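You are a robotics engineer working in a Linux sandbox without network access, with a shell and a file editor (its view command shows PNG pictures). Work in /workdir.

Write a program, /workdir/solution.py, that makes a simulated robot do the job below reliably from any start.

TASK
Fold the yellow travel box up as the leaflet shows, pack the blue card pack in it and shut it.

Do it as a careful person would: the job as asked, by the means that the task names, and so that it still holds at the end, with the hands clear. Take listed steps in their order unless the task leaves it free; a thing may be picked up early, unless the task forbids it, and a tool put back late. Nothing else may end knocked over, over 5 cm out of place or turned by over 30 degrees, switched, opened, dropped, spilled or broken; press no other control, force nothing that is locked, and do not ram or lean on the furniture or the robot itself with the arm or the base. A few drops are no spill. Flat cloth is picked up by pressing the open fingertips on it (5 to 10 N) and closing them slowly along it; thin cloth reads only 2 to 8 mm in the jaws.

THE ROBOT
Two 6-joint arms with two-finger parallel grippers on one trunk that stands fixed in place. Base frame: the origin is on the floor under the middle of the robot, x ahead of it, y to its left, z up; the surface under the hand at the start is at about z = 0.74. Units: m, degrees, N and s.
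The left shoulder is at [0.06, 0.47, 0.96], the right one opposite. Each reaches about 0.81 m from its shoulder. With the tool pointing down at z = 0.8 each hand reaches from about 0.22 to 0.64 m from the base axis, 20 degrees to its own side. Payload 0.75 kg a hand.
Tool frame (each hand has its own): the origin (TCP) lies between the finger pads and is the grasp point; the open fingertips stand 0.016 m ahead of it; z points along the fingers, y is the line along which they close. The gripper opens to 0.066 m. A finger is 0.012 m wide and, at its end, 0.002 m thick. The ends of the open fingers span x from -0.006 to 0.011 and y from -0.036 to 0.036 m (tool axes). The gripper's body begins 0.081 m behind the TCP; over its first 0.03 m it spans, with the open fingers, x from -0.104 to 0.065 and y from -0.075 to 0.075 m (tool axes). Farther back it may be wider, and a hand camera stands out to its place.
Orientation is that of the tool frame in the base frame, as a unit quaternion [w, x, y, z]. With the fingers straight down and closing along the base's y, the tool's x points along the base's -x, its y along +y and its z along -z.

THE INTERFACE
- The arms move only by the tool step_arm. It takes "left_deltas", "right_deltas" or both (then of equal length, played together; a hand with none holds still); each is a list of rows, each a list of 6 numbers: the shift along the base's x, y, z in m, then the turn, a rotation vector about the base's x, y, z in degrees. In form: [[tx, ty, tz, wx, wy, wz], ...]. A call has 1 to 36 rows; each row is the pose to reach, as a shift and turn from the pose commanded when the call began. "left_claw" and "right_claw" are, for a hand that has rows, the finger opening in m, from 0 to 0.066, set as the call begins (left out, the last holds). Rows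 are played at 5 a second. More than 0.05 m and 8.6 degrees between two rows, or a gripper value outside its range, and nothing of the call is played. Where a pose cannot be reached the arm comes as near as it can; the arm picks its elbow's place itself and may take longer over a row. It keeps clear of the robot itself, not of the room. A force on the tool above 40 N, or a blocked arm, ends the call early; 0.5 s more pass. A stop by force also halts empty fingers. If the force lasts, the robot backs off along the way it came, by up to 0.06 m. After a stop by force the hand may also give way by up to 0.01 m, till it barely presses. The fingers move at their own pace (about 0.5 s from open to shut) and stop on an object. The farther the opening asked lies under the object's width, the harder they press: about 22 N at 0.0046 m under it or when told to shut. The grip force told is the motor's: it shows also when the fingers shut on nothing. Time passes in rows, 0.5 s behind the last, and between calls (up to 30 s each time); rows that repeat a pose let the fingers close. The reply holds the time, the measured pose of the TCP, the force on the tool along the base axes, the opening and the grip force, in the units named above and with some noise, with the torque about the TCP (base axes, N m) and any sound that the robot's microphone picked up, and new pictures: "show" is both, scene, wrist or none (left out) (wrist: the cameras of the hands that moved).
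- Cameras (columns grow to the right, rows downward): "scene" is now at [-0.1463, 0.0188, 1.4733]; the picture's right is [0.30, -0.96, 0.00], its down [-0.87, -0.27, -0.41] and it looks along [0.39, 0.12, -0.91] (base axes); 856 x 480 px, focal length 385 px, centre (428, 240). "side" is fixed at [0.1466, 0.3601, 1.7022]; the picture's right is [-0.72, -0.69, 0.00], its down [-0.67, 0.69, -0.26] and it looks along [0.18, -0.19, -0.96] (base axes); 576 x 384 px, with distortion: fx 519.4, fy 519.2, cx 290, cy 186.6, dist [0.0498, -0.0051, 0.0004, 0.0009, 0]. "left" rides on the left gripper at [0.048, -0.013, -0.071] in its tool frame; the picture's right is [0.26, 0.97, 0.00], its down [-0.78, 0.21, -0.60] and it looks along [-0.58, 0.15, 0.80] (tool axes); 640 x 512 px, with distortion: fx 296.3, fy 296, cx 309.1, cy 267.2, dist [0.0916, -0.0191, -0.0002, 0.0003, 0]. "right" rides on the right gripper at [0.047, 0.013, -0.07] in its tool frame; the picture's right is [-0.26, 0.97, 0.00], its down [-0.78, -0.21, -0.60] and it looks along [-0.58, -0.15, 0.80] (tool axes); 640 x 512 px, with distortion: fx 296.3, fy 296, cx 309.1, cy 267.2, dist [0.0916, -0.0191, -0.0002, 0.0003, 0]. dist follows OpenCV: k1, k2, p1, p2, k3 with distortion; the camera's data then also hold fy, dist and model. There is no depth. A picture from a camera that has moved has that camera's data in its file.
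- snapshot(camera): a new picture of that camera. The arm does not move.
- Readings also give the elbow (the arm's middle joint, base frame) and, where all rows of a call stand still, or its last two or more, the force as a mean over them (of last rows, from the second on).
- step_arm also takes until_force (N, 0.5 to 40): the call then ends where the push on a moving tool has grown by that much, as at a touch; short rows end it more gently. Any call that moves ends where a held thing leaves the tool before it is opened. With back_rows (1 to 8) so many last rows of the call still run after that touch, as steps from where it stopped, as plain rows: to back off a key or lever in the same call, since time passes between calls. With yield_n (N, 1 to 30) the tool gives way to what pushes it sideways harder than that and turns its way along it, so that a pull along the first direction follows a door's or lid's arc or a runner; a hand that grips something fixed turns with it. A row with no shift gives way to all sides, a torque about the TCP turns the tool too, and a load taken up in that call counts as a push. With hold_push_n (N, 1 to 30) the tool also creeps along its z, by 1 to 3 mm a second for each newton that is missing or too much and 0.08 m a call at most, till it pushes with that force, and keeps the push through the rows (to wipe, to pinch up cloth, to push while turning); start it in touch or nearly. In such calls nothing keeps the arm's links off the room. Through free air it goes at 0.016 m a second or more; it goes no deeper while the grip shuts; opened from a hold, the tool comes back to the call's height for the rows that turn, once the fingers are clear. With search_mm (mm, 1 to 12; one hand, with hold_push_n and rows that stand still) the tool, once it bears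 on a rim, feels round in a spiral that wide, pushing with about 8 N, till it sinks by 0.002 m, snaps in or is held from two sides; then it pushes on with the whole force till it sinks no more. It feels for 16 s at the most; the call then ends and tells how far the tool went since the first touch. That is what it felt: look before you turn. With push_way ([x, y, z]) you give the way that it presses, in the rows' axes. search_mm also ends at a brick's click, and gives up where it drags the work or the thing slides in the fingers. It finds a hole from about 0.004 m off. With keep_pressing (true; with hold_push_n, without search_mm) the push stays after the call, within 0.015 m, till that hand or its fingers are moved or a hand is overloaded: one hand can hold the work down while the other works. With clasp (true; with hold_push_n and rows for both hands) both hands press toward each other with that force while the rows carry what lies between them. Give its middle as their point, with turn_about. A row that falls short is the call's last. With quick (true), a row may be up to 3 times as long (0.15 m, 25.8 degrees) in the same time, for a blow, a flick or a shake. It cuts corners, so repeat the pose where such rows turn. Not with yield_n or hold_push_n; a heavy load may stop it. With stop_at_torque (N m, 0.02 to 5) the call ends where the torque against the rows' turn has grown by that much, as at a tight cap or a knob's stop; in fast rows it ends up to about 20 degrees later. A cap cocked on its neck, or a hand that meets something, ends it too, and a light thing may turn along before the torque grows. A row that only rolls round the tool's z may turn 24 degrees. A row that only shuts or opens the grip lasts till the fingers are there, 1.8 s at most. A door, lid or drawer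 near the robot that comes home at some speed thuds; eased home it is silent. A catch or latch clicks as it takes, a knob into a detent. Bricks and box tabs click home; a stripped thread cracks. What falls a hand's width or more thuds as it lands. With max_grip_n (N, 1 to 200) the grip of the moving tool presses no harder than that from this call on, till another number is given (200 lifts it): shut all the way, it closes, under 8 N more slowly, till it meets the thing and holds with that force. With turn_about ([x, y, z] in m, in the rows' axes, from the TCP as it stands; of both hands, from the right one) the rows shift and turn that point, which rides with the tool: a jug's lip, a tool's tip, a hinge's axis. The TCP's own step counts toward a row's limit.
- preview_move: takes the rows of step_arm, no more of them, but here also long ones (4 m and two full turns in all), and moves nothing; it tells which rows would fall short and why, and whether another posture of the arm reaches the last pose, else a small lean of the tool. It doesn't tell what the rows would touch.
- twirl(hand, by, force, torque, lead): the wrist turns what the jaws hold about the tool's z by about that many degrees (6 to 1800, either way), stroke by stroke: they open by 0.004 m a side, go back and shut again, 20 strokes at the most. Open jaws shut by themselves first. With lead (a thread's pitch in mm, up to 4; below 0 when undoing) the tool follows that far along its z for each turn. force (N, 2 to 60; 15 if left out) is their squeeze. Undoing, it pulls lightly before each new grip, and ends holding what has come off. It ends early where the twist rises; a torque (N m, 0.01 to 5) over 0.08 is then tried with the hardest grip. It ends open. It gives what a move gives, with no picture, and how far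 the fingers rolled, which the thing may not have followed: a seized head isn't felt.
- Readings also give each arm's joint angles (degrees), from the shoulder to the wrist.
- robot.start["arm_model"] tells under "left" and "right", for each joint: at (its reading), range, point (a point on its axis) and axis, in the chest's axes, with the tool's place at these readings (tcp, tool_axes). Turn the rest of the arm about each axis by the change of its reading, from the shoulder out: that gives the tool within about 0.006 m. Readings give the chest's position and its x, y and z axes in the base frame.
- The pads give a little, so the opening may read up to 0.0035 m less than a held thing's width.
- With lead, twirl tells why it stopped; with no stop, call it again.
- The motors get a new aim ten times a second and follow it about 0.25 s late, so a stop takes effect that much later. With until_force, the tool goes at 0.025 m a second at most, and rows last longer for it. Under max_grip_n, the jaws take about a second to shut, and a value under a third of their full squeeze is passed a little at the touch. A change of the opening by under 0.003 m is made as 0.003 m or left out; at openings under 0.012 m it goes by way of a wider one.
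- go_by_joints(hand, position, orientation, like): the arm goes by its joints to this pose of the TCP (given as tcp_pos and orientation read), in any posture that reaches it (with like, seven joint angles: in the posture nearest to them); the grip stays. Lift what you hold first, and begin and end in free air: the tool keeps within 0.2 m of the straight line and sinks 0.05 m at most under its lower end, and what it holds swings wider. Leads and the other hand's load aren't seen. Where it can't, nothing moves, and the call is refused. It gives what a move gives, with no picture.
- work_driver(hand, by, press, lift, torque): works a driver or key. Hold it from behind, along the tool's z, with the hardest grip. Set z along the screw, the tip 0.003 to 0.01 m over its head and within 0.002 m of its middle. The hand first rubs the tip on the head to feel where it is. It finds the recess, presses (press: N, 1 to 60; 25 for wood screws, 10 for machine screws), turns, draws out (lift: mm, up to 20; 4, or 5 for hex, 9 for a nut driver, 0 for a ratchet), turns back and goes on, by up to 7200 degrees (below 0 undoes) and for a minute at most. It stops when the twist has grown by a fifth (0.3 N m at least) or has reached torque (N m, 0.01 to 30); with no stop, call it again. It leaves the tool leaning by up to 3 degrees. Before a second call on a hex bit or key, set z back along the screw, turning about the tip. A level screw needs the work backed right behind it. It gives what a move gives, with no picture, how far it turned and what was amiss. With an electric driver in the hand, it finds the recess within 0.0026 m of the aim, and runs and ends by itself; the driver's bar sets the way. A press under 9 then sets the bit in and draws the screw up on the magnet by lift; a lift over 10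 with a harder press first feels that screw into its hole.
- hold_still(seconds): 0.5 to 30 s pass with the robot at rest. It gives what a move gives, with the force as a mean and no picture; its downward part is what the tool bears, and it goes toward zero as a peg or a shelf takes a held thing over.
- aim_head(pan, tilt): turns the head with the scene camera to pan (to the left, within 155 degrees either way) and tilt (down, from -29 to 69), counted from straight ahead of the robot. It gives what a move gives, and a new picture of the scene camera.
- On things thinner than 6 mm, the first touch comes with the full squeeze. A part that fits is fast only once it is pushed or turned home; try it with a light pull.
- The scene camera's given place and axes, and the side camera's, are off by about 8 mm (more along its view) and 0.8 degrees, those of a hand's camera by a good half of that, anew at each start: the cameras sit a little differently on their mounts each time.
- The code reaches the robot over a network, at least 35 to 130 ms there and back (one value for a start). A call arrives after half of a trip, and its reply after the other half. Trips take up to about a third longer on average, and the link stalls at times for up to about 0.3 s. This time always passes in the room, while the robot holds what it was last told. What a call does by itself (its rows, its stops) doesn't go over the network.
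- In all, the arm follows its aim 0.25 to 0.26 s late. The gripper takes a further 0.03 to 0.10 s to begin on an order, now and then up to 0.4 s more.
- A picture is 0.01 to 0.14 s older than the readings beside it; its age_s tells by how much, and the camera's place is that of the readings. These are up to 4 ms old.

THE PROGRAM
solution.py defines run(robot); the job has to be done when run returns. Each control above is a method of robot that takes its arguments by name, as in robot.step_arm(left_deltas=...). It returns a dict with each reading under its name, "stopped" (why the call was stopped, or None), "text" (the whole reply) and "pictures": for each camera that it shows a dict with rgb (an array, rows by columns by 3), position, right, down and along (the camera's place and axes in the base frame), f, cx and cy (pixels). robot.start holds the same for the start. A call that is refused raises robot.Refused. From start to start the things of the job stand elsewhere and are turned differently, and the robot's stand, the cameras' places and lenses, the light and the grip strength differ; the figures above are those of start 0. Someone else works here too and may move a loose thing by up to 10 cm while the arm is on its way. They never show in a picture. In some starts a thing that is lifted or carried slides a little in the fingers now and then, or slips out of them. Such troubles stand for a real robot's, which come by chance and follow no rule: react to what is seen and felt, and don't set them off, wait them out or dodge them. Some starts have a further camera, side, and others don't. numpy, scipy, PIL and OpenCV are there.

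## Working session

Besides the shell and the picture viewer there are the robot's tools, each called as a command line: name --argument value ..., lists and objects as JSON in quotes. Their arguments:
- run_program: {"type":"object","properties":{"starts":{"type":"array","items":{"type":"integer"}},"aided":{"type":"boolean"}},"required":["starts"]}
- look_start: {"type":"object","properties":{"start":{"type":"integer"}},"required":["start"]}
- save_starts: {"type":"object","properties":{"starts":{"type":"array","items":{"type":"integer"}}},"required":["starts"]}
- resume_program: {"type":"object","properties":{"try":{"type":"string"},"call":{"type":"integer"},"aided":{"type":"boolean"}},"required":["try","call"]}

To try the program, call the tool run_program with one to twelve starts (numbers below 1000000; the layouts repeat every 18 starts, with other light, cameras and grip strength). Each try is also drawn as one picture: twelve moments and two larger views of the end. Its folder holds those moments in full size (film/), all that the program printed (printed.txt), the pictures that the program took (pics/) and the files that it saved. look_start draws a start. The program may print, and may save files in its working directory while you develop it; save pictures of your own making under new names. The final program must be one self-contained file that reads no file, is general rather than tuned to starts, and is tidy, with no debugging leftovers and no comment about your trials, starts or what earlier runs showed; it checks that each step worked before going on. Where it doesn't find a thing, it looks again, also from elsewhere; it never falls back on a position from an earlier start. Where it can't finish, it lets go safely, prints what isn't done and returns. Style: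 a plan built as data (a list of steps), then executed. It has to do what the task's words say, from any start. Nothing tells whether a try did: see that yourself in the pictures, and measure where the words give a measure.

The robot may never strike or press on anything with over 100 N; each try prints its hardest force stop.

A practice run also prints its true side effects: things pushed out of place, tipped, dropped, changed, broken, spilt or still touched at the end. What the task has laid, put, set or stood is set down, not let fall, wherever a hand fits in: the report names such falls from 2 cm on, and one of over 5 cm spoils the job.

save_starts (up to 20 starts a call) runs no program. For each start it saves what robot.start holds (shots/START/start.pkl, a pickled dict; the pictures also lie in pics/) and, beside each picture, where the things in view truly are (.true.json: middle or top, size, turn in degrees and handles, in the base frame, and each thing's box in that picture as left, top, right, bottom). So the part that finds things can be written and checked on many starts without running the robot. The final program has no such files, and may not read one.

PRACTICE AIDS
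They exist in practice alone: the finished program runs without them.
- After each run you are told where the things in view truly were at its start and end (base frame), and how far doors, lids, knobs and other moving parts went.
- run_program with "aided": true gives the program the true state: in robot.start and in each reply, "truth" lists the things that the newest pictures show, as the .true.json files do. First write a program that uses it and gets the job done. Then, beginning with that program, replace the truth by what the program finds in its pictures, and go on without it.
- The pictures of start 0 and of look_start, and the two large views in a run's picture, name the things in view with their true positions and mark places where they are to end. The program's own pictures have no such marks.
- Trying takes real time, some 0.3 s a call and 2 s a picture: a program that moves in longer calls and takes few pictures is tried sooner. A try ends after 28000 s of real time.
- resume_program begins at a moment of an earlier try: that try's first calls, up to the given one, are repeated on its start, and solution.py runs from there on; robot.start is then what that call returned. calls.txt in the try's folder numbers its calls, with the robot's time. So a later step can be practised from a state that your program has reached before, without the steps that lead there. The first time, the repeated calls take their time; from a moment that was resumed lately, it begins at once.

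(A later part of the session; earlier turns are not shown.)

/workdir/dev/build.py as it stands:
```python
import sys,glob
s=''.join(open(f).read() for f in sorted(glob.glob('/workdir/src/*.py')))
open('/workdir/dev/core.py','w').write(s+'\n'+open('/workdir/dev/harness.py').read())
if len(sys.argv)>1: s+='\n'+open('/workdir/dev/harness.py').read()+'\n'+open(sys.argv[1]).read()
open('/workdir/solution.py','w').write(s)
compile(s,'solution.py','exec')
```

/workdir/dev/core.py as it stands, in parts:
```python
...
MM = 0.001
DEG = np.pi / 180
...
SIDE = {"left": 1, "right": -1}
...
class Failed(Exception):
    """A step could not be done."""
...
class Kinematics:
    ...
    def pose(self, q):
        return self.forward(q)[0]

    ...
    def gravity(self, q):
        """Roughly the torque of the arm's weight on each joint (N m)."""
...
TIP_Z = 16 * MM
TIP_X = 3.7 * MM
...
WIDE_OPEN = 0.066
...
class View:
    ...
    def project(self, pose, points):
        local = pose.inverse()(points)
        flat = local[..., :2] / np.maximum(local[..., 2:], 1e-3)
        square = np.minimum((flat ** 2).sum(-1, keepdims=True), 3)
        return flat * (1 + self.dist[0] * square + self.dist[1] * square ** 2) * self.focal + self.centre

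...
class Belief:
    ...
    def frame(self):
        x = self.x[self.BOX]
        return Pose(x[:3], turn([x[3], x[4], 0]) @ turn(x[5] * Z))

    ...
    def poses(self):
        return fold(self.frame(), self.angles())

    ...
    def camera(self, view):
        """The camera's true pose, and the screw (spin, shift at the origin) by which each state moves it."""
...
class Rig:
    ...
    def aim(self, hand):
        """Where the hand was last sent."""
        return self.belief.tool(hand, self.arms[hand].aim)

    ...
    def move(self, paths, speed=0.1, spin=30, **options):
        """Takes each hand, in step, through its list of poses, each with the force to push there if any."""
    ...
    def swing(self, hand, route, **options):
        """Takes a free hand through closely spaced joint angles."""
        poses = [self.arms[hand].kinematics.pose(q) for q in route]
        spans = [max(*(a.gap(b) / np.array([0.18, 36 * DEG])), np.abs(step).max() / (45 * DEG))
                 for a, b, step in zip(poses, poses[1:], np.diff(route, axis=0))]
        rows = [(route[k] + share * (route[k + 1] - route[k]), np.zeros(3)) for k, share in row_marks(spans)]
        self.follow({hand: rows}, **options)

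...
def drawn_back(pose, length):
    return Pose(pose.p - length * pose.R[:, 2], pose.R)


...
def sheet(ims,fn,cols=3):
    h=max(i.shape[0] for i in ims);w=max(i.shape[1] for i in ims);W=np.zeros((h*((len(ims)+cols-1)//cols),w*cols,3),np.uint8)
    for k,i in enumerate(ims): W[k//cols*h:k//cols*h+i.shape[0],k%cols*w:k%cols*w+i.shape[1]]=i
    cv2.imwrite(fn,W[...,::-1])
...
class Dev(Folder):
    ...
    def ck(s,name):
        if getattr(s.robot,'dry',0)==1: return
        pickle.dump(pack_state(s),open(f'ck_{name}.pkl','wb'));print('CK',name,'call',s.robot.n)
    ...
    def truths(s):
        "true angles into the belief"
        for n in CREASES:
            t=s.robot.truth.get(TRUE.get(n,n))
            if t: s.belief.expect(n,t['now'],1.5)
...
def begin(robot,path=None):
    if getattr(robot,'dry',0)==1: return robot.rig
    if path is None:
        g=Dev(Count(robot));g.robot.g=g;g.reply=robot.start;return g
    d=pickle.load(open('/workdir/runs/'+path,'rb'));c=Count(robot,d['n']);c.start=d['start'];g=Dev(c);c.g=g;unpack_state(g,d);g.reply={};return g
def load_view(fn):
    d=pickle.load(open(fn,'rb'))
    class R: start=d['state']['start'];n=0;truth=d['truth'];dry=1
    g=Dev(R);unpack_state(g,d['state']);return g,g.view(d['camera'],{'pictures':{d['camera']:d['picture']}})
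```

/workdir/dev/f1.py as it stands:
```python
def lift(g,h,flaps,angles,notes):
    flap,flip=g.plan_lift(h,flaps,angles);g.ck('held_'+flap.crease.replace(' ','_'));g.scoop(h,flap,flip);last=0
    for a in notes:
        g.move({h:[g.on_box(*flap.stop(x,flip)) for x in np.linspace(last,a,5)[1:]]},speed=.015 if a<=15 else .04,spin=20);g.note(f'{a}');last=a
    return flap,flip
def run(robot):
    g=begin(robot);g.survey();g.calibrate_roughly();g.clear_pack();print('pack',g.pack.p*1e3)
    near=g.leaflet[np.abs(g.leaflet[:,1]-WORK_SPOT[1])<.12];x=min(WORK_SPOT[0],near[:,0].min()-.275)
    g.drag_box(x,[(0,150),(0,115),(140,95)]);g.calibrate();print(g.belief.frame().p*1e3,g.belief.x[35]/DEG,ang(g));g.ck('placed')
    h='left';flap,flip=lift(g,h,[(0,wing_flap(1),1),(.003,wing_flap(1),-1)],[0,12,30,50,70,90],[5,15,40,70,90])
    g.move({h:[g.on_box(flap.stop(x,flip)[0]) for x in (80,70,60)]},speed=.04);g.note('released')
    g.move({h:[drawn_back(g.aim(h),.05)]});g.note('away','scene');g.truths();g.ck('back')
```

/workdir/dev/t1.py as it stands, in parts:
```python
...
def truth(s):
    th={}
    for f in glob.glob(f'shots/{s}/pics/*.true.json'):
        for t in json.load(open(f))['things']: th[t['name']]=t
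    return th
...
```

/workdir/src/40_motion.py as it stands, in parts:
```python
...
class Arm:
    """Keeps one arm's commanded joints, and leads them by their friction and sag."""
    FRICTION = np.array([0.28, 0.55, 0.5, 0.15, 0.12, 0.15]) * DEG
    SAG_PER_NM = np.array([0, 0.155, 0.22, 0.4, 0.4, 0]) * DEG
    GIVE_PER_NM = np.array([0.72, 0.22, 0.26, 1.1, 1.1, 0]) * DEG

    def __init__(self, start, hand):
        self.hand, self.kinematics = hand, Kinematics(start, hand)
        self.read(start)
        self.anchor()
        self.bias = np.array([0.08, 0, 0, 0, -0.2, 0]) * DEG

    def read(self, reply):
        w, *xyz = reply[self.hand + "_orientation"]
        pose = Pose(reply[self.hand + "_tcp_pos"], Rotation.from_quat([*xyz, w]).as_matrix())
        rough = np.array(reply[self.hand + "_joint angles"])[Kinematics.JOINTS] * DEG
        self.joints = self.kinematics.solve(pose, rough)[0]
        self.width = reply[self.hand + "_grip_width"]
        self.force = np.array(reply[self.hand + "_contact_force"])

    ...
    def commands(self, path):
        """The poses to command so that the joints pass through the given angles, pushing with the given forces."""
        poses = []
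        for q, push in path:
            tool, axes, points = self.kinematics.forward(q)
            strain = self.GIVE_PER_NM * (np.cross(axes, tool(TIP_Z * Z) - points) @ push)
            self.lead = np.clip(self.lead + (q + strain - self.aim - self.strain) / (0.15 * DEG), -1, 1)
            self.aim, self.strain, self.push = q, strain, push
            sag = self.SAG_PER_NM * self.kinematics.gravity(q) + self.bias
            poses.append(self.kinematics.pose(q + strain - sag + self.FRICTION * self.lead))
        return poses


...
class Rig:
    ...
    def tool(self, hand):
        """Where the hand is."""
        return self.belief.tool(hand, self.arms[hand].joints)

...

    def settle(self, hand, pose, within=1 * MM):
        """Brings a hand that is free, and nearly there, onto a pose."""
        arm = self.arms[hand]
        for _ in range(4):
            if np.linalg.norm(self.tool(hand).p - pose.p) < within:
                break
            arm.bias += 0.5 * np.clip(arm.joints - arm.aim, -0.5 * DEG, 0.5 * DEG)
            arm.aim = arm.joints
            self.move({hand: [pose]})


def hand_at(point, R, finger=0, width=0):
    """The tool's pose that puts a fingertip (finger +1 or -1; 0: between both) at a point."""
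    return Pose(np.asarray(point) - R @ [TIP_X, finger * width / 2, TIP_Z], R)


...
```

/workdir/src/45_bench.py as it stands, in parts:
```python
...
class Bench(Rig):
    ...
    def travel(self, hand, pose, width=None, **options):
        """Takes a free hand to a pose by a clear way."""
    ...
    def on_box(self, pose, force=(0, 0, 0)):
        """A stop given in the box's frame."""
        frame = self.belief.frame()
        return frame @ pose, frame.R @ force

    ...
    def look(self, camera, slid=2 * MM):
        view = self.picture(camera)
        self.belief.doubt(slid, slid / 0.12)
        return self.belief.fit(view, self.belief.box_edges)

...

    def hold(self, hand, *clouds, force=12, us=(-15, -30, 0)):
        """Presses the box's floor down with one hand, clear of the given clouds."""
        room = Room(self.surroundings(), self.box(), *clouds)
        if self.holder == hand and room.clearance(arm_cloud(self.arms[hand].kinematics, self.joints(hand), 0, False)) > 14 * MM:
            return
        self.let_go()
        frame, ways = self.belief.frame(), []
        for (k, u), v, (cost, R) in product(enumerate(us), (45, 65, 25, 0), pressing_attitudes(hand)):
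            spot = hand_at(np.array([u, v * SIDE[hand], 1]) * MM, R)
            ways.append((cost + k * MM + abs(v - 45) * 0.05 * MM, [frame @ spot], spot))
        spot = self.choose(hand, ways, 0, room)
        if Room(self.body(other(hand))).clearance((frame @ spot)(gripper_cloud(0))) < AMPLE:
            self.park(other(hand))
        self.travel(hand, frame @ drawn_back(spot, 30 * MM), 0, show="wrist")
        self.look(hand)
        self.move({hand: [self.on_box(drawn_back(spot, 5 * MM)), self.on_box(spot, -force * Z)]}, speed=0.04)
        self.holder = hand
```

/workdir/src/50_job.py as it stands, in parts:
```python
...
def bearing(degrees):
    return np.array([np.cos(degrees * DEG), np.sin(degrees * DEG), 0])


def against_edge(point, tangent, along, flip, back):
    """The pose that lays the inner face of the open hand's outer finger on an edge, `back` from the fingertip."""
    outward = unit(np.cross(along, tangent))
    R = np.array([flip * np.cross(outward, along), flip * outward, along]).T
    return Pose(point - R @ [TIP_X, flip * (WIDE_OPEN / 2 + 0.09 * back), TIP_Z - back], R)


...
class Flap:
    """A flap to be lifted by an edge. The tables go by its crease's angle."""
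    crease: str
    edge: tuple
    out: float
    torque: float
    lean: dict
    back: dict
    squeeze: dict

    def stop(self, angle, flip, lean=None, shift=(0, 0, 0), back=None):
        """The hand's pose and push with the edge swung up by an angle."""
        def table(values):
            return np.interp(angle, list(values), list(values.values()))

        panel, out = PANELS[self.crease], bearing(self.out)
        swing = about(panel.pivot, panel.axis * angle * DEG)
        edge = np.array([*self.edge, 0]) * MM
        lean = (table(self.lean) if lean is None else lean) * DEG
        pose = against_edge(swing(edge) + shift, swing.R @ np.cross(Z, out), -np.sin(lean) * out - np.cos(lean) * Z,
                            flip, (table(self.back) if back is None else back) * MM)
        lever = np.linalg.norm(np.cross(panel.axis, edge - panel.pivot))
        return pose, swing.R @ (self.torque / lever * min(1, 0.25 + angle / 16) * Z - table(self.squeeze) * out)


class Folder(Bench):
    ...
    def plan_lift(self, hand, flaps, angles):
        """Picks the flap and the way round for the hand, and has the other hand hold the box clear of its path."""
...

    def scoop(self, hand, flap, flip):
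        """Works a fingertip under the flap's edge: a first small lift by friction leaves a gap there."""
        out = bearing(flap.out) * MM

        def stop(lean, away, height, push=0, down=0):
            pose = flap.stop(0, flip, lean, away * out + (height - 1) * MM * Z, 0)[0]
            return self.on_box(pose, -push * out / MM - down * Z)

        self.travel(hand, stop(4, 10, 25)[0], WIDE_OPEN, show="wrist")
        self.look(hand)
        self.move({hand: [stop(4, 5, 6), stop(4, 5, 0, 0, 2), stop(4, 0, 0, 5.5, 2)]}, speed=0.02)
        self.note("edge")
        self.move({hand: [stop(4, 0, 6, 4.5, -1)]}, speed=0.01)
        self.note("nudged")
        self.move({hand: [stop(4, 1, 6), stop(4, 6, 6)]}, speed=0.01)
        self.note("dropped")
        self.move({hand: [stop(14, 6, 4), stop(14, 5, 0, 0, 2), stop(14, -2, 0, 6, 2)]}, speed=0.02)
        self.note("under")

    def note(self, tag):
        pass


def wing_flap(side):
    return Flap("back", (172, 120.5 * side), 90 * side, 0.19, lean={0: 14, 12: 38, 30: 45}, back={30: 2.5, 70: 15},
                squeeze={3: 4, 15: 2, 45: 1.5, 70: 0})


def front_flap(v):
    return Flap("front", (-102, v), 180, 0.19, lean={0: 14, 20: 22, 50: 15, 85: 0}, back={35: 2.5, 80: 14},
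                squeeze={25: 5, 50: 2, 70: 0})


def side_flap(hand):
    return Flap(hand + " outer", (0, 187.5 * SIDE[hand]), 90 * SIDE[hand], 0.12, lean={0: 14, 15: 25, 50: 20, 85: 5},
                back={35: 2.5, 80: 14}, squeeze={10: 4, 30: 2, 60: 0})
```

```bash
cd /workdir && python3 - <<'E'
s=open('src/40_motion.py').read()
s=s.replace('''    FRICTION = np.array([0.28, 0.55, 0.5, 0.15, 0.12, 0.15]) * DEG
    SAG_PER_NM = np.array([0, 0.155, 0.22, 0.4, 0.4, 0]) * DEG
''','''    FRICTION = np.array([0.3, 0.18, 0.25, 0.17, 0.15, 0.3]) * DEG
    FRICTION_PER_NM = np.array([0, 0.08, 0.06, 0, 0, 0]) * DEG
    SAG_PER_NM = np.array([0, 0.176, 0.155, 0.75, 0.5, 0]) * DEG
''').replace("        self.bias = np.array([0.08, 0, 0, 0, -0.2, 0]) * DEG\n","")
s=s.replace('''            strain = self.GIVE_PER_NM * (np.cross(axes, tool(TIP_Z * Z) - points) @ push)
''','''            torque, weight = np.cross(axes, tool(TIP_Z * Z) - points) @ push, self.kinematics.gravity(q)
            strain = self.GIVE_PER_NM * torque
''').replace('''            sag = self.SAG_PER_NM * self.kinematics.gravity(q) + self.bias
            poses.append(self.kinematics.pose(q + strain - sag + self.FRICTION * self.lead))
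''','''            friction = self.FRICTION + self.FRICTION_PER_NM * np.abs(weight - torque)
            poses.append(self.kinematics.pose(q + strain - self.SAG_PER_NM * weight + friction * self.lead))
''')
a=s.index('    def settle(');b=s.index('def hand_at')
s=s[:a].rstrip()+'\n\n\n'+s[b:]
open('src/40_motion.py','w').write(s)
s=open('src/50_job.py').read()
s=s.replace("stop(4, 5, 0, 0, 2), stop(4, 0, 0, 5.5, 2)]","stop(4, 5, 0, 0, 4), stop(4, 0, 0, 7, 4)]").replace("stop(14, 5, 0, 0, 2), stop(14, -2, 0, 6, 2)]","stop(14, 5, 0, 0, 4), stop(14, -2, 0, 7, 4)]")
open('src/50_job.py','w').write(s)
s=open('dev/f1.py').read()
a=s.index('def run(robot)');b=s.index("    h='left';flap")
open('dev/f3.py','w').write(s[:a]+"def run(robot):\n    g=begin(robot,'018_start10/ck_placed.pkl')\n"+s[b:])
E
python3 dev/build.py dev/f3.py
```

```text
(no output)
```

resume_program --try "018_start10" --call 29 --aided true

```text
start 10: the program ran to its end; ended at 110 s after 26 calls; force stops 0; side effects: travel box is still touched; picture: runs/020_start10/film.png
truly, at the start (base frame, m): yellow travel box middle [0.398, 0.168, 0.741], turned -76.0 degrees; blue card pack middle [0.419, -0.208, 0.752], turned -86.0 degrees; yellow travel box inside top [0.402, 0.169, 0.742], turned -76.0 degrees; yellow travel box left outer wall middle [0.37, 0.279, 0.741], turned to -0.0 degrees (shut 90.0, open 0.0); yellow travel box left front ear middle [0.295, 0.258, 0.741], turned to -0.0 degrees (shut 90.0, open 0.0); yellow travel box left wall top middle [0.364, 0.304, 0.741], turned to 0.0 degrees (shut 90.0, open 0.0); yellow travel box left inner wall middle [0.357, 0.329, 0.741], turned to 0.0 degrees (shut 90.0, open 0.0); yellow travel box front wall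 middle [0.322, 0.149, 0.741], turned to 0.0 degrees (shut 90.0, open 0.0); yellow travel box left back ear middle [0.446, 0.297, 0.741], turned to 0.0 degrees (shut 90.0, open 0.0); yellow travel box back wall middle [0.475, 0.188, 0.741], turned to -0.0 degrees (shut 90.0, open 0.0); yellow travel box right front ear middle [0.351, 0.04, 0.741], turned to -0.0 degrees (shut 90.0, open 0.0); yellow travel box left lid wing middle [0.529, 0.305, 0.741], turned to 0.0 degrees (shut 90.0, open 0.0); yellow travel box right inner wall middle [0.439, 0.008, 0.741], turned to 0.0 degrees (shut 90.0, open 0.0); yellow travel box right wall top middle [0.433, 0.033, 0.741], turned to 0.0 degrees (shut 90.0, open 0.0); yellow travel box right outer wall middle [0.427, 0.058, 0.741], turned to 0.0 degrees (shut 90.0, open 0.0); yellow travel box lid middle [0.551, 0.208, 0.741], turned to -0.0 degrees (shut 90.0, open 0.0)
truly, at the end (base frame, m): yellow travel box middle [0.376, 0.041, 0.741], turned -93.0 degrees; blue card pack middle [0.36, -0.25, 0.752], turned -86.0 degrees; yellow travel box inside top [0.38, 0.041, 0.742], turned -93.0 degrees; yellow travel box right outer wall middle [0.37, -0.073, 0.741], turned to 0.1 degrees (shut 90.0, open 0.0); yellow travel box front wall middle [0.297, 0.045, 0.741], turned to 0.1 degrees (shut 90.0, open 0.0); yellow travel box right front ear middle [0.292, -0.067, 0.741], turned to 0.1 degrees (shut 90.0, open 0.0); yellow travel box right wall top middle [0.369, -0.099, 0.741], turned to -0.1 degrees (shut 90.0, open 0.0); yellow travel box back wall middle [0.455, 0.037, 0.741], turned to 0.2 degrees (shut 90.0, open 0.0); yellow travel box right back ear middle [0.448, -0.075, 0.741], turned to 0.0 degrees (shut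 90.0, open 0.0); yellow travel box right inner wall middle [0.367, -0.124, 0.741], turned to 0.1 degrees (shut 90.0, open 0.0); yellow travel box left back ear middle [0.459, 0.15, 0.741], turned to 0.0 degrees (shut 90.0, open 0.0); yellow travel box left outer wall middle [0.381, 0.156, 0.741], turned to 0.2 degrees (shut 90.0, open 0.0); yellow travel box left front ear middle [0.303, 0.158, 0.741], turned to 0.2 degrees (shut 90.0, open 0.0); yellow travel box left wall top middle [0.383, 0.181, 0.741], turned to -0.1 degrees (shut 90.0, open 0.0); yellow travel box left inner wall middle [0.384, 0.207, 0.741], turned to 0.2 degrees (shut 90.0, open 0.0); yellow travel box left lid wing middle [0.541, 0.133, 0.741], turned to 0.8 degrees (shut 90.0, open 0.0)
truly, parts that move: yellow travel box left outer wall turns from 90 (shut) to 0 (open) degrees: -0 at the start, -0 to 0.2 on the way, 0.2 at the end; yellow travel box left front ear turns from 90 (shut) to 0 (open) degrees: -0 at the start, -0 to 0.2 on the way, 0.2 at the end; yellow travel box left wall top turns from 90 (shut) to 0 (open) degrees: 0 at the start, -0.1 to 0.6 on the way, -0.1 at the end; yellow travel box left inner wall turns from 90 (shut) to 0 (open) degrees: 0 at the start, 0 to 0.3 on the way, 0.2 at the end; yellow travel box front wall turns from 90 (shut) to 0 (open) degrees: 0 at the start, 0 to 0.1 on the way, 0.1 at the end; yellow travel box left back ear turns from 90 (shut) to 0 (open) degrees: 0 at the start, 0 to 0.1 on the way, 0 at the end; yellow travel box back wall turns from 90 (shut) to 0 (open) degrees: -0 at the start, -0 to 3.7 on the way, 0.2 at the end; yellow travel box right front ear turns from 90 (shut) to 0 (open) degrees: -0 at the start, -0 to 0.1 on the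 way, 0.1 at the end
  chose left clear 25 cost 0.0 ease 7 
  chose right clear 25 cost 2.1 ease 21 tip [-15. -45.   1.] lean 15 to -160 cube -46
CK held_back call 32
[0] edge: tip [172.2 118.2  -1.5] f [-4. 10.  3.] w 66 box [0.374, 0.042, 0.741] -1 t0 
[1] nudged: tip [167.5 103.   13.2] f [-1.  0. -1.] w 66 box [0.374, 0.042, 0.741] -2 t0 lw=1
[2] dropped: tip [171.5 125.6   5.7] f [ 7. -5. -2.] w 66 box [0.374, 0.042, 0.741] -2 t0 lw=1
[3] under: tip [170.5 113.4  -0.9] f [-1.  6.  1.] w 66 box [0.375, 0.041, 0.741] -3 t0 lw=1
[4] 5: tip [170.3 113.   10.6] f [ 6. -2. -2.] w 66 box [0.376, 0.041, 0.741] -3 t0 back=4 lw=6 lid=2
[5] 15: tip [161.1 111.7  31.5] f [ 4. -2. -2.] w 66 box [0.376, 0.041, 0.741] -3 t0 lw=1
[6] 40: tip [135.9 111.6  71.8] f [ 3. -1. -2.] w 66 box [0.376, 0.041, 0.741] -3 t0 lw=1
[7] 70: tip [ 89.  108.6  95.9] f [ 3. -1. -1.] w 66 box [0.376, 0.041, 0.741] -3 t0 lw=1
[8] 90: tip [ 18.4 111.4 101.6] f [ 3. -1. -2.] w 66 box [0.376, 0.041, 0.741] -3 t0 
[9] released: tip [109.2 114.6  88.6] f [-3.  1.  1.] w 66 box [0.376, 0.041, 0.741] -3 t0 lw=1
[10] away: tip [111.1 150.2 124.3] f [ 3. -1. -2.] w 66 box [0.376, 0.041, 0.741] -3 t0 lw=1
CK back call 55
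```

```bash
cd /workdir && python3 - <<'E'
s=open('src/50_job.py').read()
a=s.index('    def scoop(');b=s.index('    def note(')
s=s[:a]+'''    def scoop(self, hand, flap, flip):
        """Works a fingertip under the flap's edge. Returns how far from its expected place the edge was felt."""
        out = bearing(flap.out)

        def stop(lean, away, height, push=0, down=0):
            pose = flap.stop(0, flip, lean, (away * out + (height - 1) * Z) * MM, 0)[0]
            return self.on_box(pose, -push * out - down * Z)

        def felt(lean):
            tip = [TIP_X, flip * WIDE_OPEN / 2, TIP_Z]
            return self.belief.frame().R.T @ (self.tool(hand)(tip) - stop(lean, 0, 0)[0](tip)) / MM

        self.travel(hand, stop(4, 10, 25)[0], WIDE_OPEN, show="wrist")
        self.look(hand)
        self.move({hand: [stop(4, 6, 8)]})
        self.move({hand: [stop(4, 5, 0, 0, 4), stop(4, 0, 0, 6.5, 4)]}, speed=0.02, show="wrist")
        self.look(hand)
        away, height = felt(4) @ out, felt(4)[2]
        self.note("edge %.1f %.1f" % (away, height))
        lean = flap.lean[0]
        self.move({hand: [stop(4, away, height, 5, 3), stop(lean, away, height + 1, 5, 2)]}, speed=0.02, spin=20, show="wrist")
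        self.look(hand)
        away = felt(lean) @ out
        self.note("rolled %.1f %.1f" % (away, felt(lean)[2]))
        return (away * out + height * Z) * MM

'''+s[b:]
s=s.replace("lean={0: 14, 12: 38, 30: 45}, back={30: 2.5, 70: 15},\n                squeeze={3: 4, 15: 2, 45: 1.5, 70: 0}","lean={0: 45}, back={0: 0, 3: 2, 30: 4, 70: 15},\n                squeeze={3: 4.5, 15: 3, 45: 2, 70: 0}")
s=s.replace("lean={0: 14, 20: 22, 50: 15, 85: 0}, back={35: 2.5, 80: 14}","lean={0: 25, 40: 25, 85: 0}, back={0: 0, 5: 2, 35: 2.5, 80: 14}")
s=s.replace("lean={0: 14, 15: 25, 50: 20, 85: 5},\n                back={35: 2.5, 80: 14}, squeeze={10: 4, 30: 2, 60: 0}","lean={0: 35, 30: 30, 85: 5},\n                back={0: 0, 3: 2, 35: 3, 80: 14}, squeeze={10: 4.5, 30: 2.5, 60: 0}")
s=s.replace("pose = against_edge(swing(edge) + shift,","pose = against_edge(swing(edge + shift),")
open('src/50_job.py','w').write(s)
s=open('src/45_bench.py').read()
s=s.replace("force=12,","force=18,")
open('src/45_bench.py','w').write(s)
E
cat > dev/f3.py <<'E'
def lift(g,h,flaps,angles,notes,tries=3):
    flap,flip=g.plan_lift(h,flaps,angles)
    for k in range(tries):
        shift=g.scoop(h,flap,flip);last=0
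        for a in notes:
            g.move({h:[g.on_box(*flap.stop(x,flip,shift=shift)) for x in np.linspace(last,a,5)[1:]]},speed=.015 if a<=15 else .04,spin=20);g.note(f'{a}');last=a
            t=g.robot.truth.get(flap.crease)
            if t and t['now']<a*.3 and a>10: break
        else: return flap,flip,shift
        g.move({h:[drawn_back(g.aim(h),.02)]})
    raise Failed('no lift')
def run(robot):
    g=begin(robot,'018_start10/ck_placed.pkl')
    h='left';flap,flip,shift=lift(g,h,[(0,wing_flap(1),1),(.003,wing_flap(1),-1)],[0,12,30,50,70,90],[15,40,70,90])
    g.move({h:[g.on_box(flap.stop(x,flip,shift=shift)[0]) for x in (80,70,60)]},speed=.04);g.note('released')
    g.move({h:[drawn_back(g.aim(h),.05)]});g.note('away','scene');g.truths();g.ck('back')
    flap,flip,shift=lift(g,h,[(0,front_flap(65),1),(.003,front_flap(65),-1)],[0,30,60,90],[15,40,65,90],4)
    g.move({h:[g.on_box(flap.stop(x,flip,shift=shift)[0]) for x in (80,70,60)]},speed=.04);g.note('released')
    g.move({h:[drawn_back(g.aim(h),.05)]});g.note('away','scene');g.truths();g.ck('front')
E
python3 dev/build.py dev/f3.py
```

```text
(no output)
```

resume_program --try "018_start10" --call 29 --aided true

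```text
start 10: the program crashed; ended at 121 s after 30 calls; force stops 0; side effects: travel box is still touched; picture: runs/021_start10/film.png
truly, at the start (base frame, m): yellow travel box middle [0.398, 0.168, 0.741], turned -76.0 degrees; blue card pack middle [0.419, -0.208, 0.752], turned -86.0 degrees; yellow travel box inside top [0.402, 0.169, 0.742], turned -76.0 degrees; yellow travel box left outer wall middle [0.37, 0.279, 0.741], turned to -0.0 degrees (shut 90.0, open 0.0); yellow travel box left front ear middle [0.295, 0.258, 0.741], turned to -0.0 degrees (shut 90.0, open 0.0); yellow travel box left wall top middle [0.364, 0.304, 0.741], turned to 0.0 degrees (shut 90.0, open 0.0); yellow travel box left inner wall middle [0.357, 0.329, 0.741], turned to 0.0 degrees (shut 90.0, open 0.0); yellow travel box front wall middle [0.322, 0.149, 0.741], turned to 0.0 degrees (shut 90.0, open 0.0); yellow travel box left back ear middle [0.446, 0.297, 0.741], turned to 0.0 degrees (shut 90.0, open 0.0); yellow travel box back wall middle [0.475, 0.188, 0.741], turned to -0.0 degrees (shut 90.0, open 0.0); yellow travel box right front ear middle [0.351, 0.04, 0.741], turned to -0.0 degrees (shut 90.0, open 0.0); yellow travel box left lid wing middle [0.529, 0.305, 0.741], turned to 0.0 degrees (shut 90.0, open 0.0); yellow travel box right inner wall middle [0.439, 0.008, 0.741], turned to 0.0 degrees (shut 90.0, open 0.0); yellow travel box right wall top middle [0.433, 0.033, 0.741], turned to 0.0 degrees (shut 90.0, open 0.0); yellow travel box right outer wall middle [0.427, 0.058, 0.741], turned to 0.0 degrees (shut 90.0, open 0.0); yellow travel box lid middle [0.551, 0.208, 0.741], turned to -0.0 degrees (shut 90.0, open 0.0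)
truly, at the end (base frame, m): yellow travel box middle [0.379, 0.039, 0.741], turned -95.0 degrees; blue card pack middle [0.36, -0.25, 0.752], turned -86.0 degrees; yellow travel box inside top [0.383, 0.039, 0.742], turned -95.0 degrees; yellow travel box right outer wall middle [0.368, -0.075, 0.741], turned to 0.0 degrees (shut 90.0, open 0.0); yellow travel box front wall middle [0.3, 0.047, 0.741], turned to 0.1 degrees (shut 90.0, open 0.0); yellow travel box left lid wing middle [0.548, 0.124, 0.741], turned to -0.1 degrees (shut 90.0, open 0.0); yellow travel box right front ear middle [0.291, -0.066, 0.741], turned to 0.0 degrees (shut 90.0, open 0.0); yellow travel box right wall top middle [0.366, -0.1, 0.741], turned to -0.1 degrees (shut 90.0, open 0.0); yellow travel box back wall middle [0.458, 0.032, 0.741], turned to 0.0 degrees (shut 90.0, open 0.0); yellow travel box left back ear middle [0.467, 0.144, 0.741], turned to 0.0 degrees (shut 90.0, open 0.0); yellow travel box right inner wall middle [0.364, -0.126, 0.741], turned to 0.1 degrees (shut 90.0, open 0.0); yellow travel box right back ear middle [0.446, -0.08, 0.741], turned to 0.0 degrees (shut 90.0, open 0.0); yellow travel box lid middle [0.536, 0.025, 0.741], turned to -0.1 degrees (shut 90.0, open 0.0); yellow travel box tuck flap middle [0.611, 0.018, 0.741], turned to 0.0 degrees (shut 90.0, open 0.0); yellow travel box left outer wall middle [0.389, 0.153, 0.741], turned to 0.4 degrees (shut 90.0, open 0.0); yellow travel box left front ear middle [0.312, 0.159, 0.741], turned to 0.4 degrees (shut 90.0, open 0.0)
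truly, parts that move: yellow travel box left outer wall turns from 90 (shut) to 0 (open) degrees: -0 at the start, -0 to 0.5 on the way, 0.4 at the end; yellow travel box left front ear turns from 90 (shut) to 0 (open) degrees: -0 at the start, -0 to 0.4 on the way, 0.4 at the end; yellow travel box left wall top turns from 90 (shut) to 0 (open) degrees: 0 at the start, -0.1 to 0 on the way, -0.1 at the end; yellow travel box left inner wall turns from 90 (shut) to 0 (open) degrees: 0 at the start, 0 to 0.2 on the way, 0.2 at the end; yellow travel box front wall turns from 90 (shut) to 0 (open) degrees: 0 at the start, 0 to 0.1 on the way, 0.1 at the end; yellow travel box left back ear turns from 90 (shut) to 0 (open) degrees: 0 at the start, 0 to 0.1 on the way, 0 at the end; yellow travel box back wall turns from 90 (shut) to 0 (open) degrees: -0 at the start, -0 to 0.1 on the way, 0 at the end; yellow travel box right front ear turns from 90 (shut) to 0 (open) degrees: -0 at the start, -0 to -0 on the way, 0 at the end
  chose left clear 21 cost 0.0 ease 8 
  chose right clear 25 cost 2.1 ease 21 tip [-15. -45.   1.] lean 15 to -160 cube -46
[0] edge -0.4 -0.4: tip [172.  120.1  -1.4] f [-3.  9.  6.] w 66 box [0.373, 0.043, 0.741] -1 t0 
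[1] rolled -1.5 1.7: tip [168.4 119.    0.7] f [3. 3. 2.] w 66 box [0.375, 0.042, 0.741] -2 t0 
[2] 15: tip [154.9 103.4  32.2] f [ 5. -2. -2.] w 66 box [0.375, 0.042, 0.741] -2 t0 
[3] edge -0.4 -0.6: tip [171.5 120.1  -1.6] f [-3.  9.  5.] w 66 box [0.375, 0.041, 0.741] -3 t0 
[4] rolled -1.1 0.9: tip [167.5 119.4  -0.1] f [2. 3. 0.] w 66 box [0.377, 0.041, 0.741] -3 t0 lo=0 lw=1
[5] 15: tip [157.4 106.7  31.7] f [ 5. -1. -2.] w 66 box [0.377, 0.04, 0.741] -4 t0 
[6] edge -0.3 -0.9: tip [169.8 120.2  -1.9] f [-6. 10.  4.] w 66 box [0.377, 0.04, 0.741] -4 t0 
[7] rolled -1.4 2.1: tip [165.2 119.1   1.1] f [3. 3. 1.] w 66 box [0.379, 0.039, 0.741] -5 t0 
[8] 15: tip [157.3 103.7  32.2] f [ 6. -2. -2.] w 66 box [0.379, 0.039, 0.741] -5 t0 
Traceback (most recent call last):
  File "solution.py", line 1351, in run
    h='left';flap,flip,shift=lift(g,h,[(0,wing_flap(1),1),(.003,wing_flap(1),-1)],[0,12,30,50,70,90],[15,40,70,90])
                             ~~~~^^^^^^^^^^^^^^^^^^^^^^^^^^^^^^^^^^^^^^^^^^^^^^^^^^^^^^^^^^^^^^^^^^^^^^^^^^^^^^^^^^
  File "solution.py", line 1348, in lift
    raise Failed('no lift')
<run_path>.Failed: no lift
```

```bash
cd /workdir && cat >> dev/harness.py <<'E'
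def tipzoom(fn,finger=1,half=30,scale=6):
    g,v=load_view(fn);h=v.camera;b=g.belief;cam=b.camera(v)[0];T=g.tool(h);w=g.arms[h].width
    c=v.project(cam,T([TIP_X,finger*w/2,TIP_Z]));a=(255*(v.rgb/255.)**.55).astype(np.uint8)
    im=cv2.resize(cv2.getRectSubPix(a,(2*half,2*half),(float(c[0]),float(c[1])))[::-1,::-1],None,fx=scale,fy=scale,interpolation=cv2.INTER_CUBIC).copy()
    cv2.putText(im,os.path.basename(fn)[:3],(5,16),0,.55,(255,255,255),1);return im
E
python3 dev/build.py; ls runs/021_start10/views; python3 - <<'E'
import sys;sys.path.insert(0,'/workdir/dev')
from core import *
fs=sorted(glob.glob('/workdir/runs/021_start10/views/*left.pkl'))
sheet([tipzoom(f) for f in fs[:12]],'/workdir/pics/t.png',4)
E
```

```text
031_right.pkl
033_left.pkl
035_left.pkl
036_left.pkl
037_left.pkl
038_left.pkl
040_left.pkl
042_left.pkl
044_left.pkl
045_left.pkl
046_left.pkl
047_left.pkl
049_left.pkl
051_left.pkl
053_left.pkl
054_left.pkl
055_left.pkl
056_left.pkl
058_left.pkl
```

View /workdir/pics/t.png

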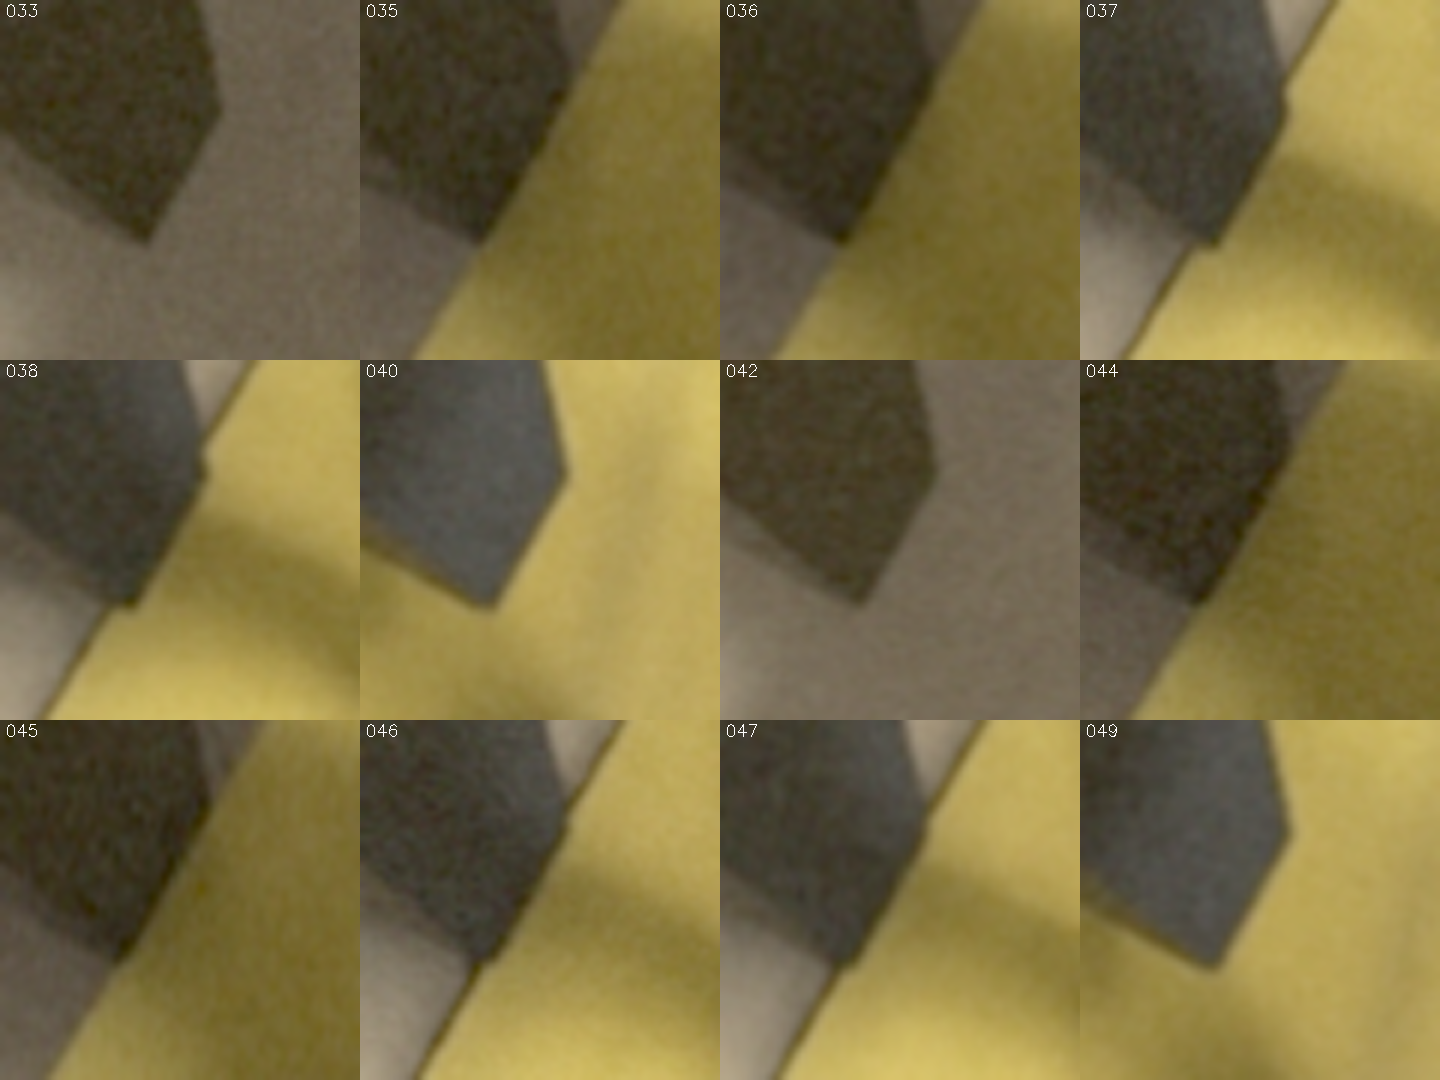

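```bash
cd /workdir && python3 - <<'E'
s=open('src/50_job.py').read()
a=s.index('    def scoop(');b=s.index('    def note(')
s=s[:a]+'''    def scoop(self, hand, flap, flip):
        """Works a fingertip under the flap's edge. Returns how far under it got."""
        out = bearing(flap.out)
        along = np.cross(Z, out) * np.sign(flap.slide)
        start = -abs(flap.slide)

        def stop(lean, way, away, height, push=0, down=0, drag=0):
            pose = flap.stop(0, flip, lean, (way * along + away * out + (height - 1) * Z) * MM, 0)[0]
            return self.on_box(pose, drag * along - push * out - down * Z)

        def felt(lean):
            tip = [TIP_X, flip * WIDE_OPEN / 2, TIP_Z]
            miss = self.belief.frame().R.T @ (self.tool(hand)(tip) - stop(lean, 0, 0, 0)[0](tip)) / MM
            return miss @ along, miss @ out, miss[2]

        self.travel(hand, stop(4, start, 10, 25)[0], WIDE_OPEN, show="wrist")
        self.look(hand)
        self.move({hand: [stop(4, start, 6, 8)]})
        self.move({hand: [stop(4, start, 5, 0, 0, 4), stop(4, start, 0, 0, 6.5, 4)]}, speed=0.02)
        way, away, table = felt(4)
        self.note("edge %.1f %.1f %.1f" % felt(4))
        self.move({hand: [stop(4, way, away, table, 4, 1), stop(4, way, away, table + 4, 4, -0.5)]}, speed=0.008)
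        self.note("nudged %.1f %.1f %.1f" % felt(4))
        self.move({hand: [stop(4, way, away + 1, table + 3), stop(4, way, away + 7, table + 4)]}, speed=0.012)
        self.note("dropped %.1f %.1f %.1f" % felt(4))
        self.move({hand: [stop(10, start, away + 5, table, 0, 4), stop(10, start, away, table, 6, 4)]}, speed=0.02)
        self.note("second %.1f %.1f %.1f" % felt(10))
        lean = flap.lean[0]
        self.move({hand: [stop(12, start * 0.8, away, table, 5, 3, 4), stop(lean, 0, away - 4, table, 5, 2, 4)]},
                  speed=0.015, spin=15, show="wrist")
        self.look(hand)
        self.note("wedged %.1f %.1f %.1f" % felt(lean))
        return -felt(lean)[1]

'''+s[b:]
s=s.replace("    torque: float\n","    slide: float\n    torque: float\n")
s=s[:s.index('def wing_flap')]+'''def wing_flap(side):
    return Flap("back", (165, 120.5 * side), 90 * side, 22 * side, 0.19, lean={0: 35, 15: 45}, back={0: 5, 30: 8, 70: 15},
                squeeze={15: 3, 45: 2, 70: 0})


def front_flap(v):
    return Flap("front", (-102, v), 180, 22 * np.sign(v), 0.19, lean={0: 28, 40: 25, 85: 0}, back={0: 5, 35: 6, 80: 14},
                squeeze={25: 4, 50: 2, 70: 0})


def side_flap(hand):
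    return Flap(hand + " outer", (-10, 187.5 * SIDE[hand]), 90 * SIDE[hand], 20 * SIDE[hand], 0.12, lean={0: 30, 30: 30, 85: 5},
                back={0: 6, 35: 7, 80: 14}, squeeze={10: 3, 30: 2, 60: 0})
'''
open('src/50_job.py','w').write(s)
E
cat > dev/f3.py <<'E'
def lift(g,h,flaps,angles,notes,tries=3):
    flap,flip=g.plan_lift(h,flaps,angles)
    for k in range(tries):
        depth=g.scoop(h,flap,flip);last=4
        for a in notes:
            g.move({h:[g.on_box(*flap.stop(x,flip)) for x in np.linspace(last,a,5)[1:]]},speed=.02 if a<=20 else .04,spin=20);g.note(f'{a}');last=a
            t=g.robot.truth.get(flap.crease)
            if t and t['now']<a*.3 and a>10: break
        else: return flap,flip
        g.move({h:[drawn_back(g.aim(h),.02)]})
    raise Failed('no lift')
def run(robot):
    g=begin(robot,'018_start10/ck_placed.pkl')
    h='left';flap,flip=lift(g,h,[(0,wing_flap(1),1),(.003,wing_flap(1),-1)],[0,12,30,50,70,90],[20,55,90],2)
    g.move({h:[g.on_box(flap.stop(x,flip)[0]) for x in (80,70,60)]},speed=.04)
    g.move({h:[drawn_back(g.aim(h),.05)]});g.note('away','scene');g.truths();g.ck('back')
    flap,flip=lift(g,h,[(0,front_flap(55),1),(.003,front_flap(55),-1)],[0,30,60,90],[20,55,90],3)
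    g.move({h:[g.on_box(flap.stop(x,flip)[0]) for x in (80,70,60)]},speed=.04)
    g.move({h:[drawn_back(g.aim(h),.05)]});g.note('away','scene');g.truths();g.ck('front')
E
python3 dev/build.py dev/f3.py
```

```text
(no output)
```

resume_program --try "018_start10" --call 29 --aided true

```text
start 10: the program ran to its end; ended at 161 s after 64 calls; force stops 0; side effects: travel box is still touched; picture: runs/022_start10/film.png
truly, at the start (base frame, m): yellow travel box middle [0.398, 0.168, 0.741], turned -76.0 degrees; blue card pack middle [0.419, -0.208, 0.752], turned -86.0 degrees; yellow travel box inside top [0.402, 0.169, 0.742], turned -76.0 degrees; yellow travel box left outer wall middle [0.37, 0.279, 0.741], turned to -0.0 degrees (shut 90.0, open 0.0); yellow travel box left front ear middle [0.295, 0.258, 0.741], turned to -0.0 degrees (shut 90.0, open 0.0); yellow travel box left wall top middle [0.364, 0.304, 0.741], turned to 0.0 degrees (shut 90.0, open 0.0); yellow travel box left inner wall middle [0.357, 0.329, 0.741], turned to 0.0 degrees (shut 90.0, open 0.0); yellow travel box front wall middle [0.322, 0.149, 0.741], turned to 0.0 degrees (shut 90.0, open 0.0); yellow travel box left back ear middle [0.446, 0.297, 0.741], turned to 0.0 degrees (shut 90.0, open 0.0); yellow travel box back wall middle [0.475, 0.188, 0.741], turned to -0.0 degrees (shut 90.0, open 0.0); yellow travel box right front ear middle [0.351, 0.04, 0.741], turned to -0.0 degrees (shut 90.0, open 0.0); yellow travel box left lid wing middle [0.529, 0.305, 0.741], turned to 0.0 degrees (shut 90.0, open 0.0); yellow travel box right inner wall middle [0.439, 0.008, 0.741], turned to 0.0 degrees (shut 90.0, open 0.0); yellow travel box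 right wall top middle [0.433, 0.033, 0.741], turned to 0.0 degrees (shut 90.0, open 0.0); yellow travel box right outer wall middle [0.427, 0.058, 0.741], turned to 0.0 degrees (shut 90.0, open 0.0); yellow travel box lid middle [0.551, 0.208, 0.741], turned to -0.0 degrees (shut 90.0, open 0.0)
truly, at the end (base frame, m): yellow travel box middle [0.391, 0.044, 0.741], turned -101.0 degrees; blue card pack middle [0.36, -0.25, 0.752], turned -86.0 degrees; yellow travel box inside top [0.395, 0.043, 0.742], turned -101.0 degrees; yellow travel box right outer wall middle [0.369, -0.069, 0.741], turned to 0.6 degrees (shut 90.0, open 0.0); yellow travel box right wall top middle [0.364, -0.094, 0.741], turned to -0.1 degrees (shut 90.0, open 0.0); yellow travel box right back ear middle [0.443, -0.081, 0.753], turned to 0.0 degrees (shut 90.0, open 0.0); yellow travel box right front ear middle [0.299, -0.053, 0.756], turned to 0.1 degrees (shut 90.0, open 0.0); yellow travel box right inner wall middle [0.36, -0.119, 0.742], turned to 0.1 degrees (shut 90.0, open 0.0); yellow travel box front wall middle [0.319, 0.058, 0.756], turned to 41.8 degrees (shut 90.0, open 0.0); yellow travel box left front ear middle [0.342, 0.168, 0.756], turned to 0.3 degrees (shut 90.0, open 0.0); yellow travel box back wall middle [0.466, 0.029, 0.753], turned to 31.6 degrees (shut 90.0, open 0.0); yellow travel box left outer wall middle [0.413, 0.156, 0.741], turned to 0.3 degrees (shut 90.0, open 0.0); yellow travel box right lid wing middle [0.515, -0.082, 0.796], turned to 0.0 degrees (shut 90.0, open 0.0); yellow travel box left wall top middle [0.418, 0.181, 0.741], turned to -0.1 degrees (shut 90.0, open 0.0); yellow travel box lid middle [0.531, 0.016, 0.794], turned to -0.1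 degrees (shut 90.0, open 0.0); yellow travel box left inner wall middle [0.423, 0.206, 0.741], turned to 0.2 degrees (shut 90.0, open 0.0)
truly, parts that move: yellow travel box left outer wall turns from 90 (shut) to 0 (open) degrees: -0 at the start, -0 to 0.4 on the way, 0.3 at the end; yellow travel box left front ear turns from 90 (shut) to 0 (open) degrees: -0 at the start, -0 to 0.3 on the way, 0.3 at the end; yellow travel box left wall top turns from 90 (shut) to 0 (open) degrees: 0 at the start, -0.1 to 0 on the way, -0.1 at the end; yellow travel box left inner wall turns from 90 (shut) to 0 (open) degrees: 0 at the start, 0 to 0.2 on the way, 0.2 at the end; yellow travel box front wall turns from 90 (shut) to 0 (open) degrees: 0 at the start, 0 to 86.3 on the way, 41.8 at the end; yellow travel box left back ear turns from 90 (shut) to 0 (open) degrees: 0 at the start, 0 to 0.1 on the way, 0 at the end; yellow travel box back wall turns from 90 (shut) to 0 (open) degrees: -0 at the start, -0 to 83 on the way, 31.6 at the end; yellow travel box right front ear turns from 90 (shut) to 0 (open) degrees: -0 at the start, -0 to 0.1 on the way, 0.1 at the end
-0.1: tip [185.1 117.4  -1.1] f [-6.  9.  5.] w 66 box [0.374, 0.042, 0.741] -1 t0 lw=1
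[4] wedged 9.2 -8.5 0.7: tip [155.8 112.   -0.3] f [6. 2. 2.] w 66 box [0.374, 0.042, 0.741] -2 t0 back=4 lw=8 lid=1
[5] 20: tip [148.1 107.4  33.6] f [ 6. -1. -3.] w 66 box [0.374, 0.042, 0.741] -2 t0 back=14 lw=22 lid=7
[6] 55: tip [111.  109.6  78.8] f [ 5. -1. -3.] w 66 box [0.374, 0.042, 0.741] -2 t0 back=45 lw=27 lid=8
[7] 90: tip [ 21.  113.8  95.4] f [ 3. -1. -1.] w 66 box [0.374, 0.042, 0.741] -2 t0 back=83 lw=21 lid=8
[8] away: tip [107.9 149.3 117.9] f [ 4. -1. -2.] w 66 box [0.374, 0.042, 0.741] -2 t0 back=33 lw=11
CK back call 53
  chose left clear 9 cost 3.0 ease 27 
  chose right clear 15 cost 6.3 ease 19 tip [  0. -65.   1.] lean 30 to -90 cube 139
[9] edge -23.5 1.4 0.2: tip [-103.4   78.5   -0.8] f [-10.   5.   7.] w 66 box [0.376, 0.044, 0.741] -2 t0 back=32
[10] nudged -24.0 -1.9 5.3: tip [-100.1   79.     4.3] f [ 1. -1. -2.] w 66 box [0.376, 0.044, 0.741] -2 t0 back=32 front=1
[11] dropped -22.4 9.0 4.8: tip [-111.    77.4    3.8] f [ 1. -3. -3.] w 66 box [0.377, 0.044, 0.741] -2 t0 back=32 front=1
[12] second -25.7 -4.1 1.9: tip [-97.9  80.7   0.9] f [-6.  3.  1.] w 66 box [0.379, 0.045, 0.741] -4 t0 back=32
[13] wedged 4.0 -4.7 3.4: tip [-97.3  51.    2.4] f [-1.  1.  6.] w 66 box [0.38, 0.045, 0.741] -4 t0 back=32
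[14] 20: tip [-84.4  57.8  16.5] f [-1.  0. -2.] w 66 box [0.38, 0.045, 0.741] -4 t0 back=32
[15] edge -25.8 -0.8 -0.0: tip [-101.2   80.8   -1. ] f [-11.   5.   7.] w 66 box [0.381, 0.045, 0.741] -5 t0 back=32
[16] nudged -28.0 -5.1 5.3: tip [-96.9  83.    4.3] f [-1. -1. -3.] w 66 box [0.381, 0.045, 0.741] -5 t0 back=32 front=1
[17] dropped -25.5 5.1 5.4: tip [-107.1   80.5    4.4] f [ 2. -3. -2.] w 66 box [0.381, 0.045, 0.741] -5 t0 back=32 front=1
[18] second -25.5 -2.6 0.5: tip [-99.4  80.5  -0.5] f [-7.  4.  2.] w 66 box [0.382, 0.045, 0.741] -5 t0 back=32 front=1
[19] wedged 4.2 0.9 1.5: tip [-102.9   50.8    0.5] f [-5.  3.  5.] w 66 box [0.384, 0.044, 0.741] -6 t0 back=32 front=4
[20] 20: tip [-92.7  57.7  11.9] f [-4.  0. -5.] w 66 box [0.389, 0.044, 0.742] -10 t1 back=32 front=17 ro=1
[21] 55: tip [-76.4  56.7  28.3] f [-6.  4.  1.] w 66 box [0.391, 0.044, 0.741] -11 t0 back=32 front=48 ro=1
[22] 90: tip [-16.3  54.6  34.8] f [-6.  2.  1.] w 66 box [0.391, 0.044, 0.741] -11 t0 back=32 front=86 ro=1
[23] away: tip [-87.4  53.8  77.9] f [ 2. -3. -2.] w 66 box [0.391, 0.044, 0.741] -11 t0 back=32 front=42 ro=1
CK front call 93
```

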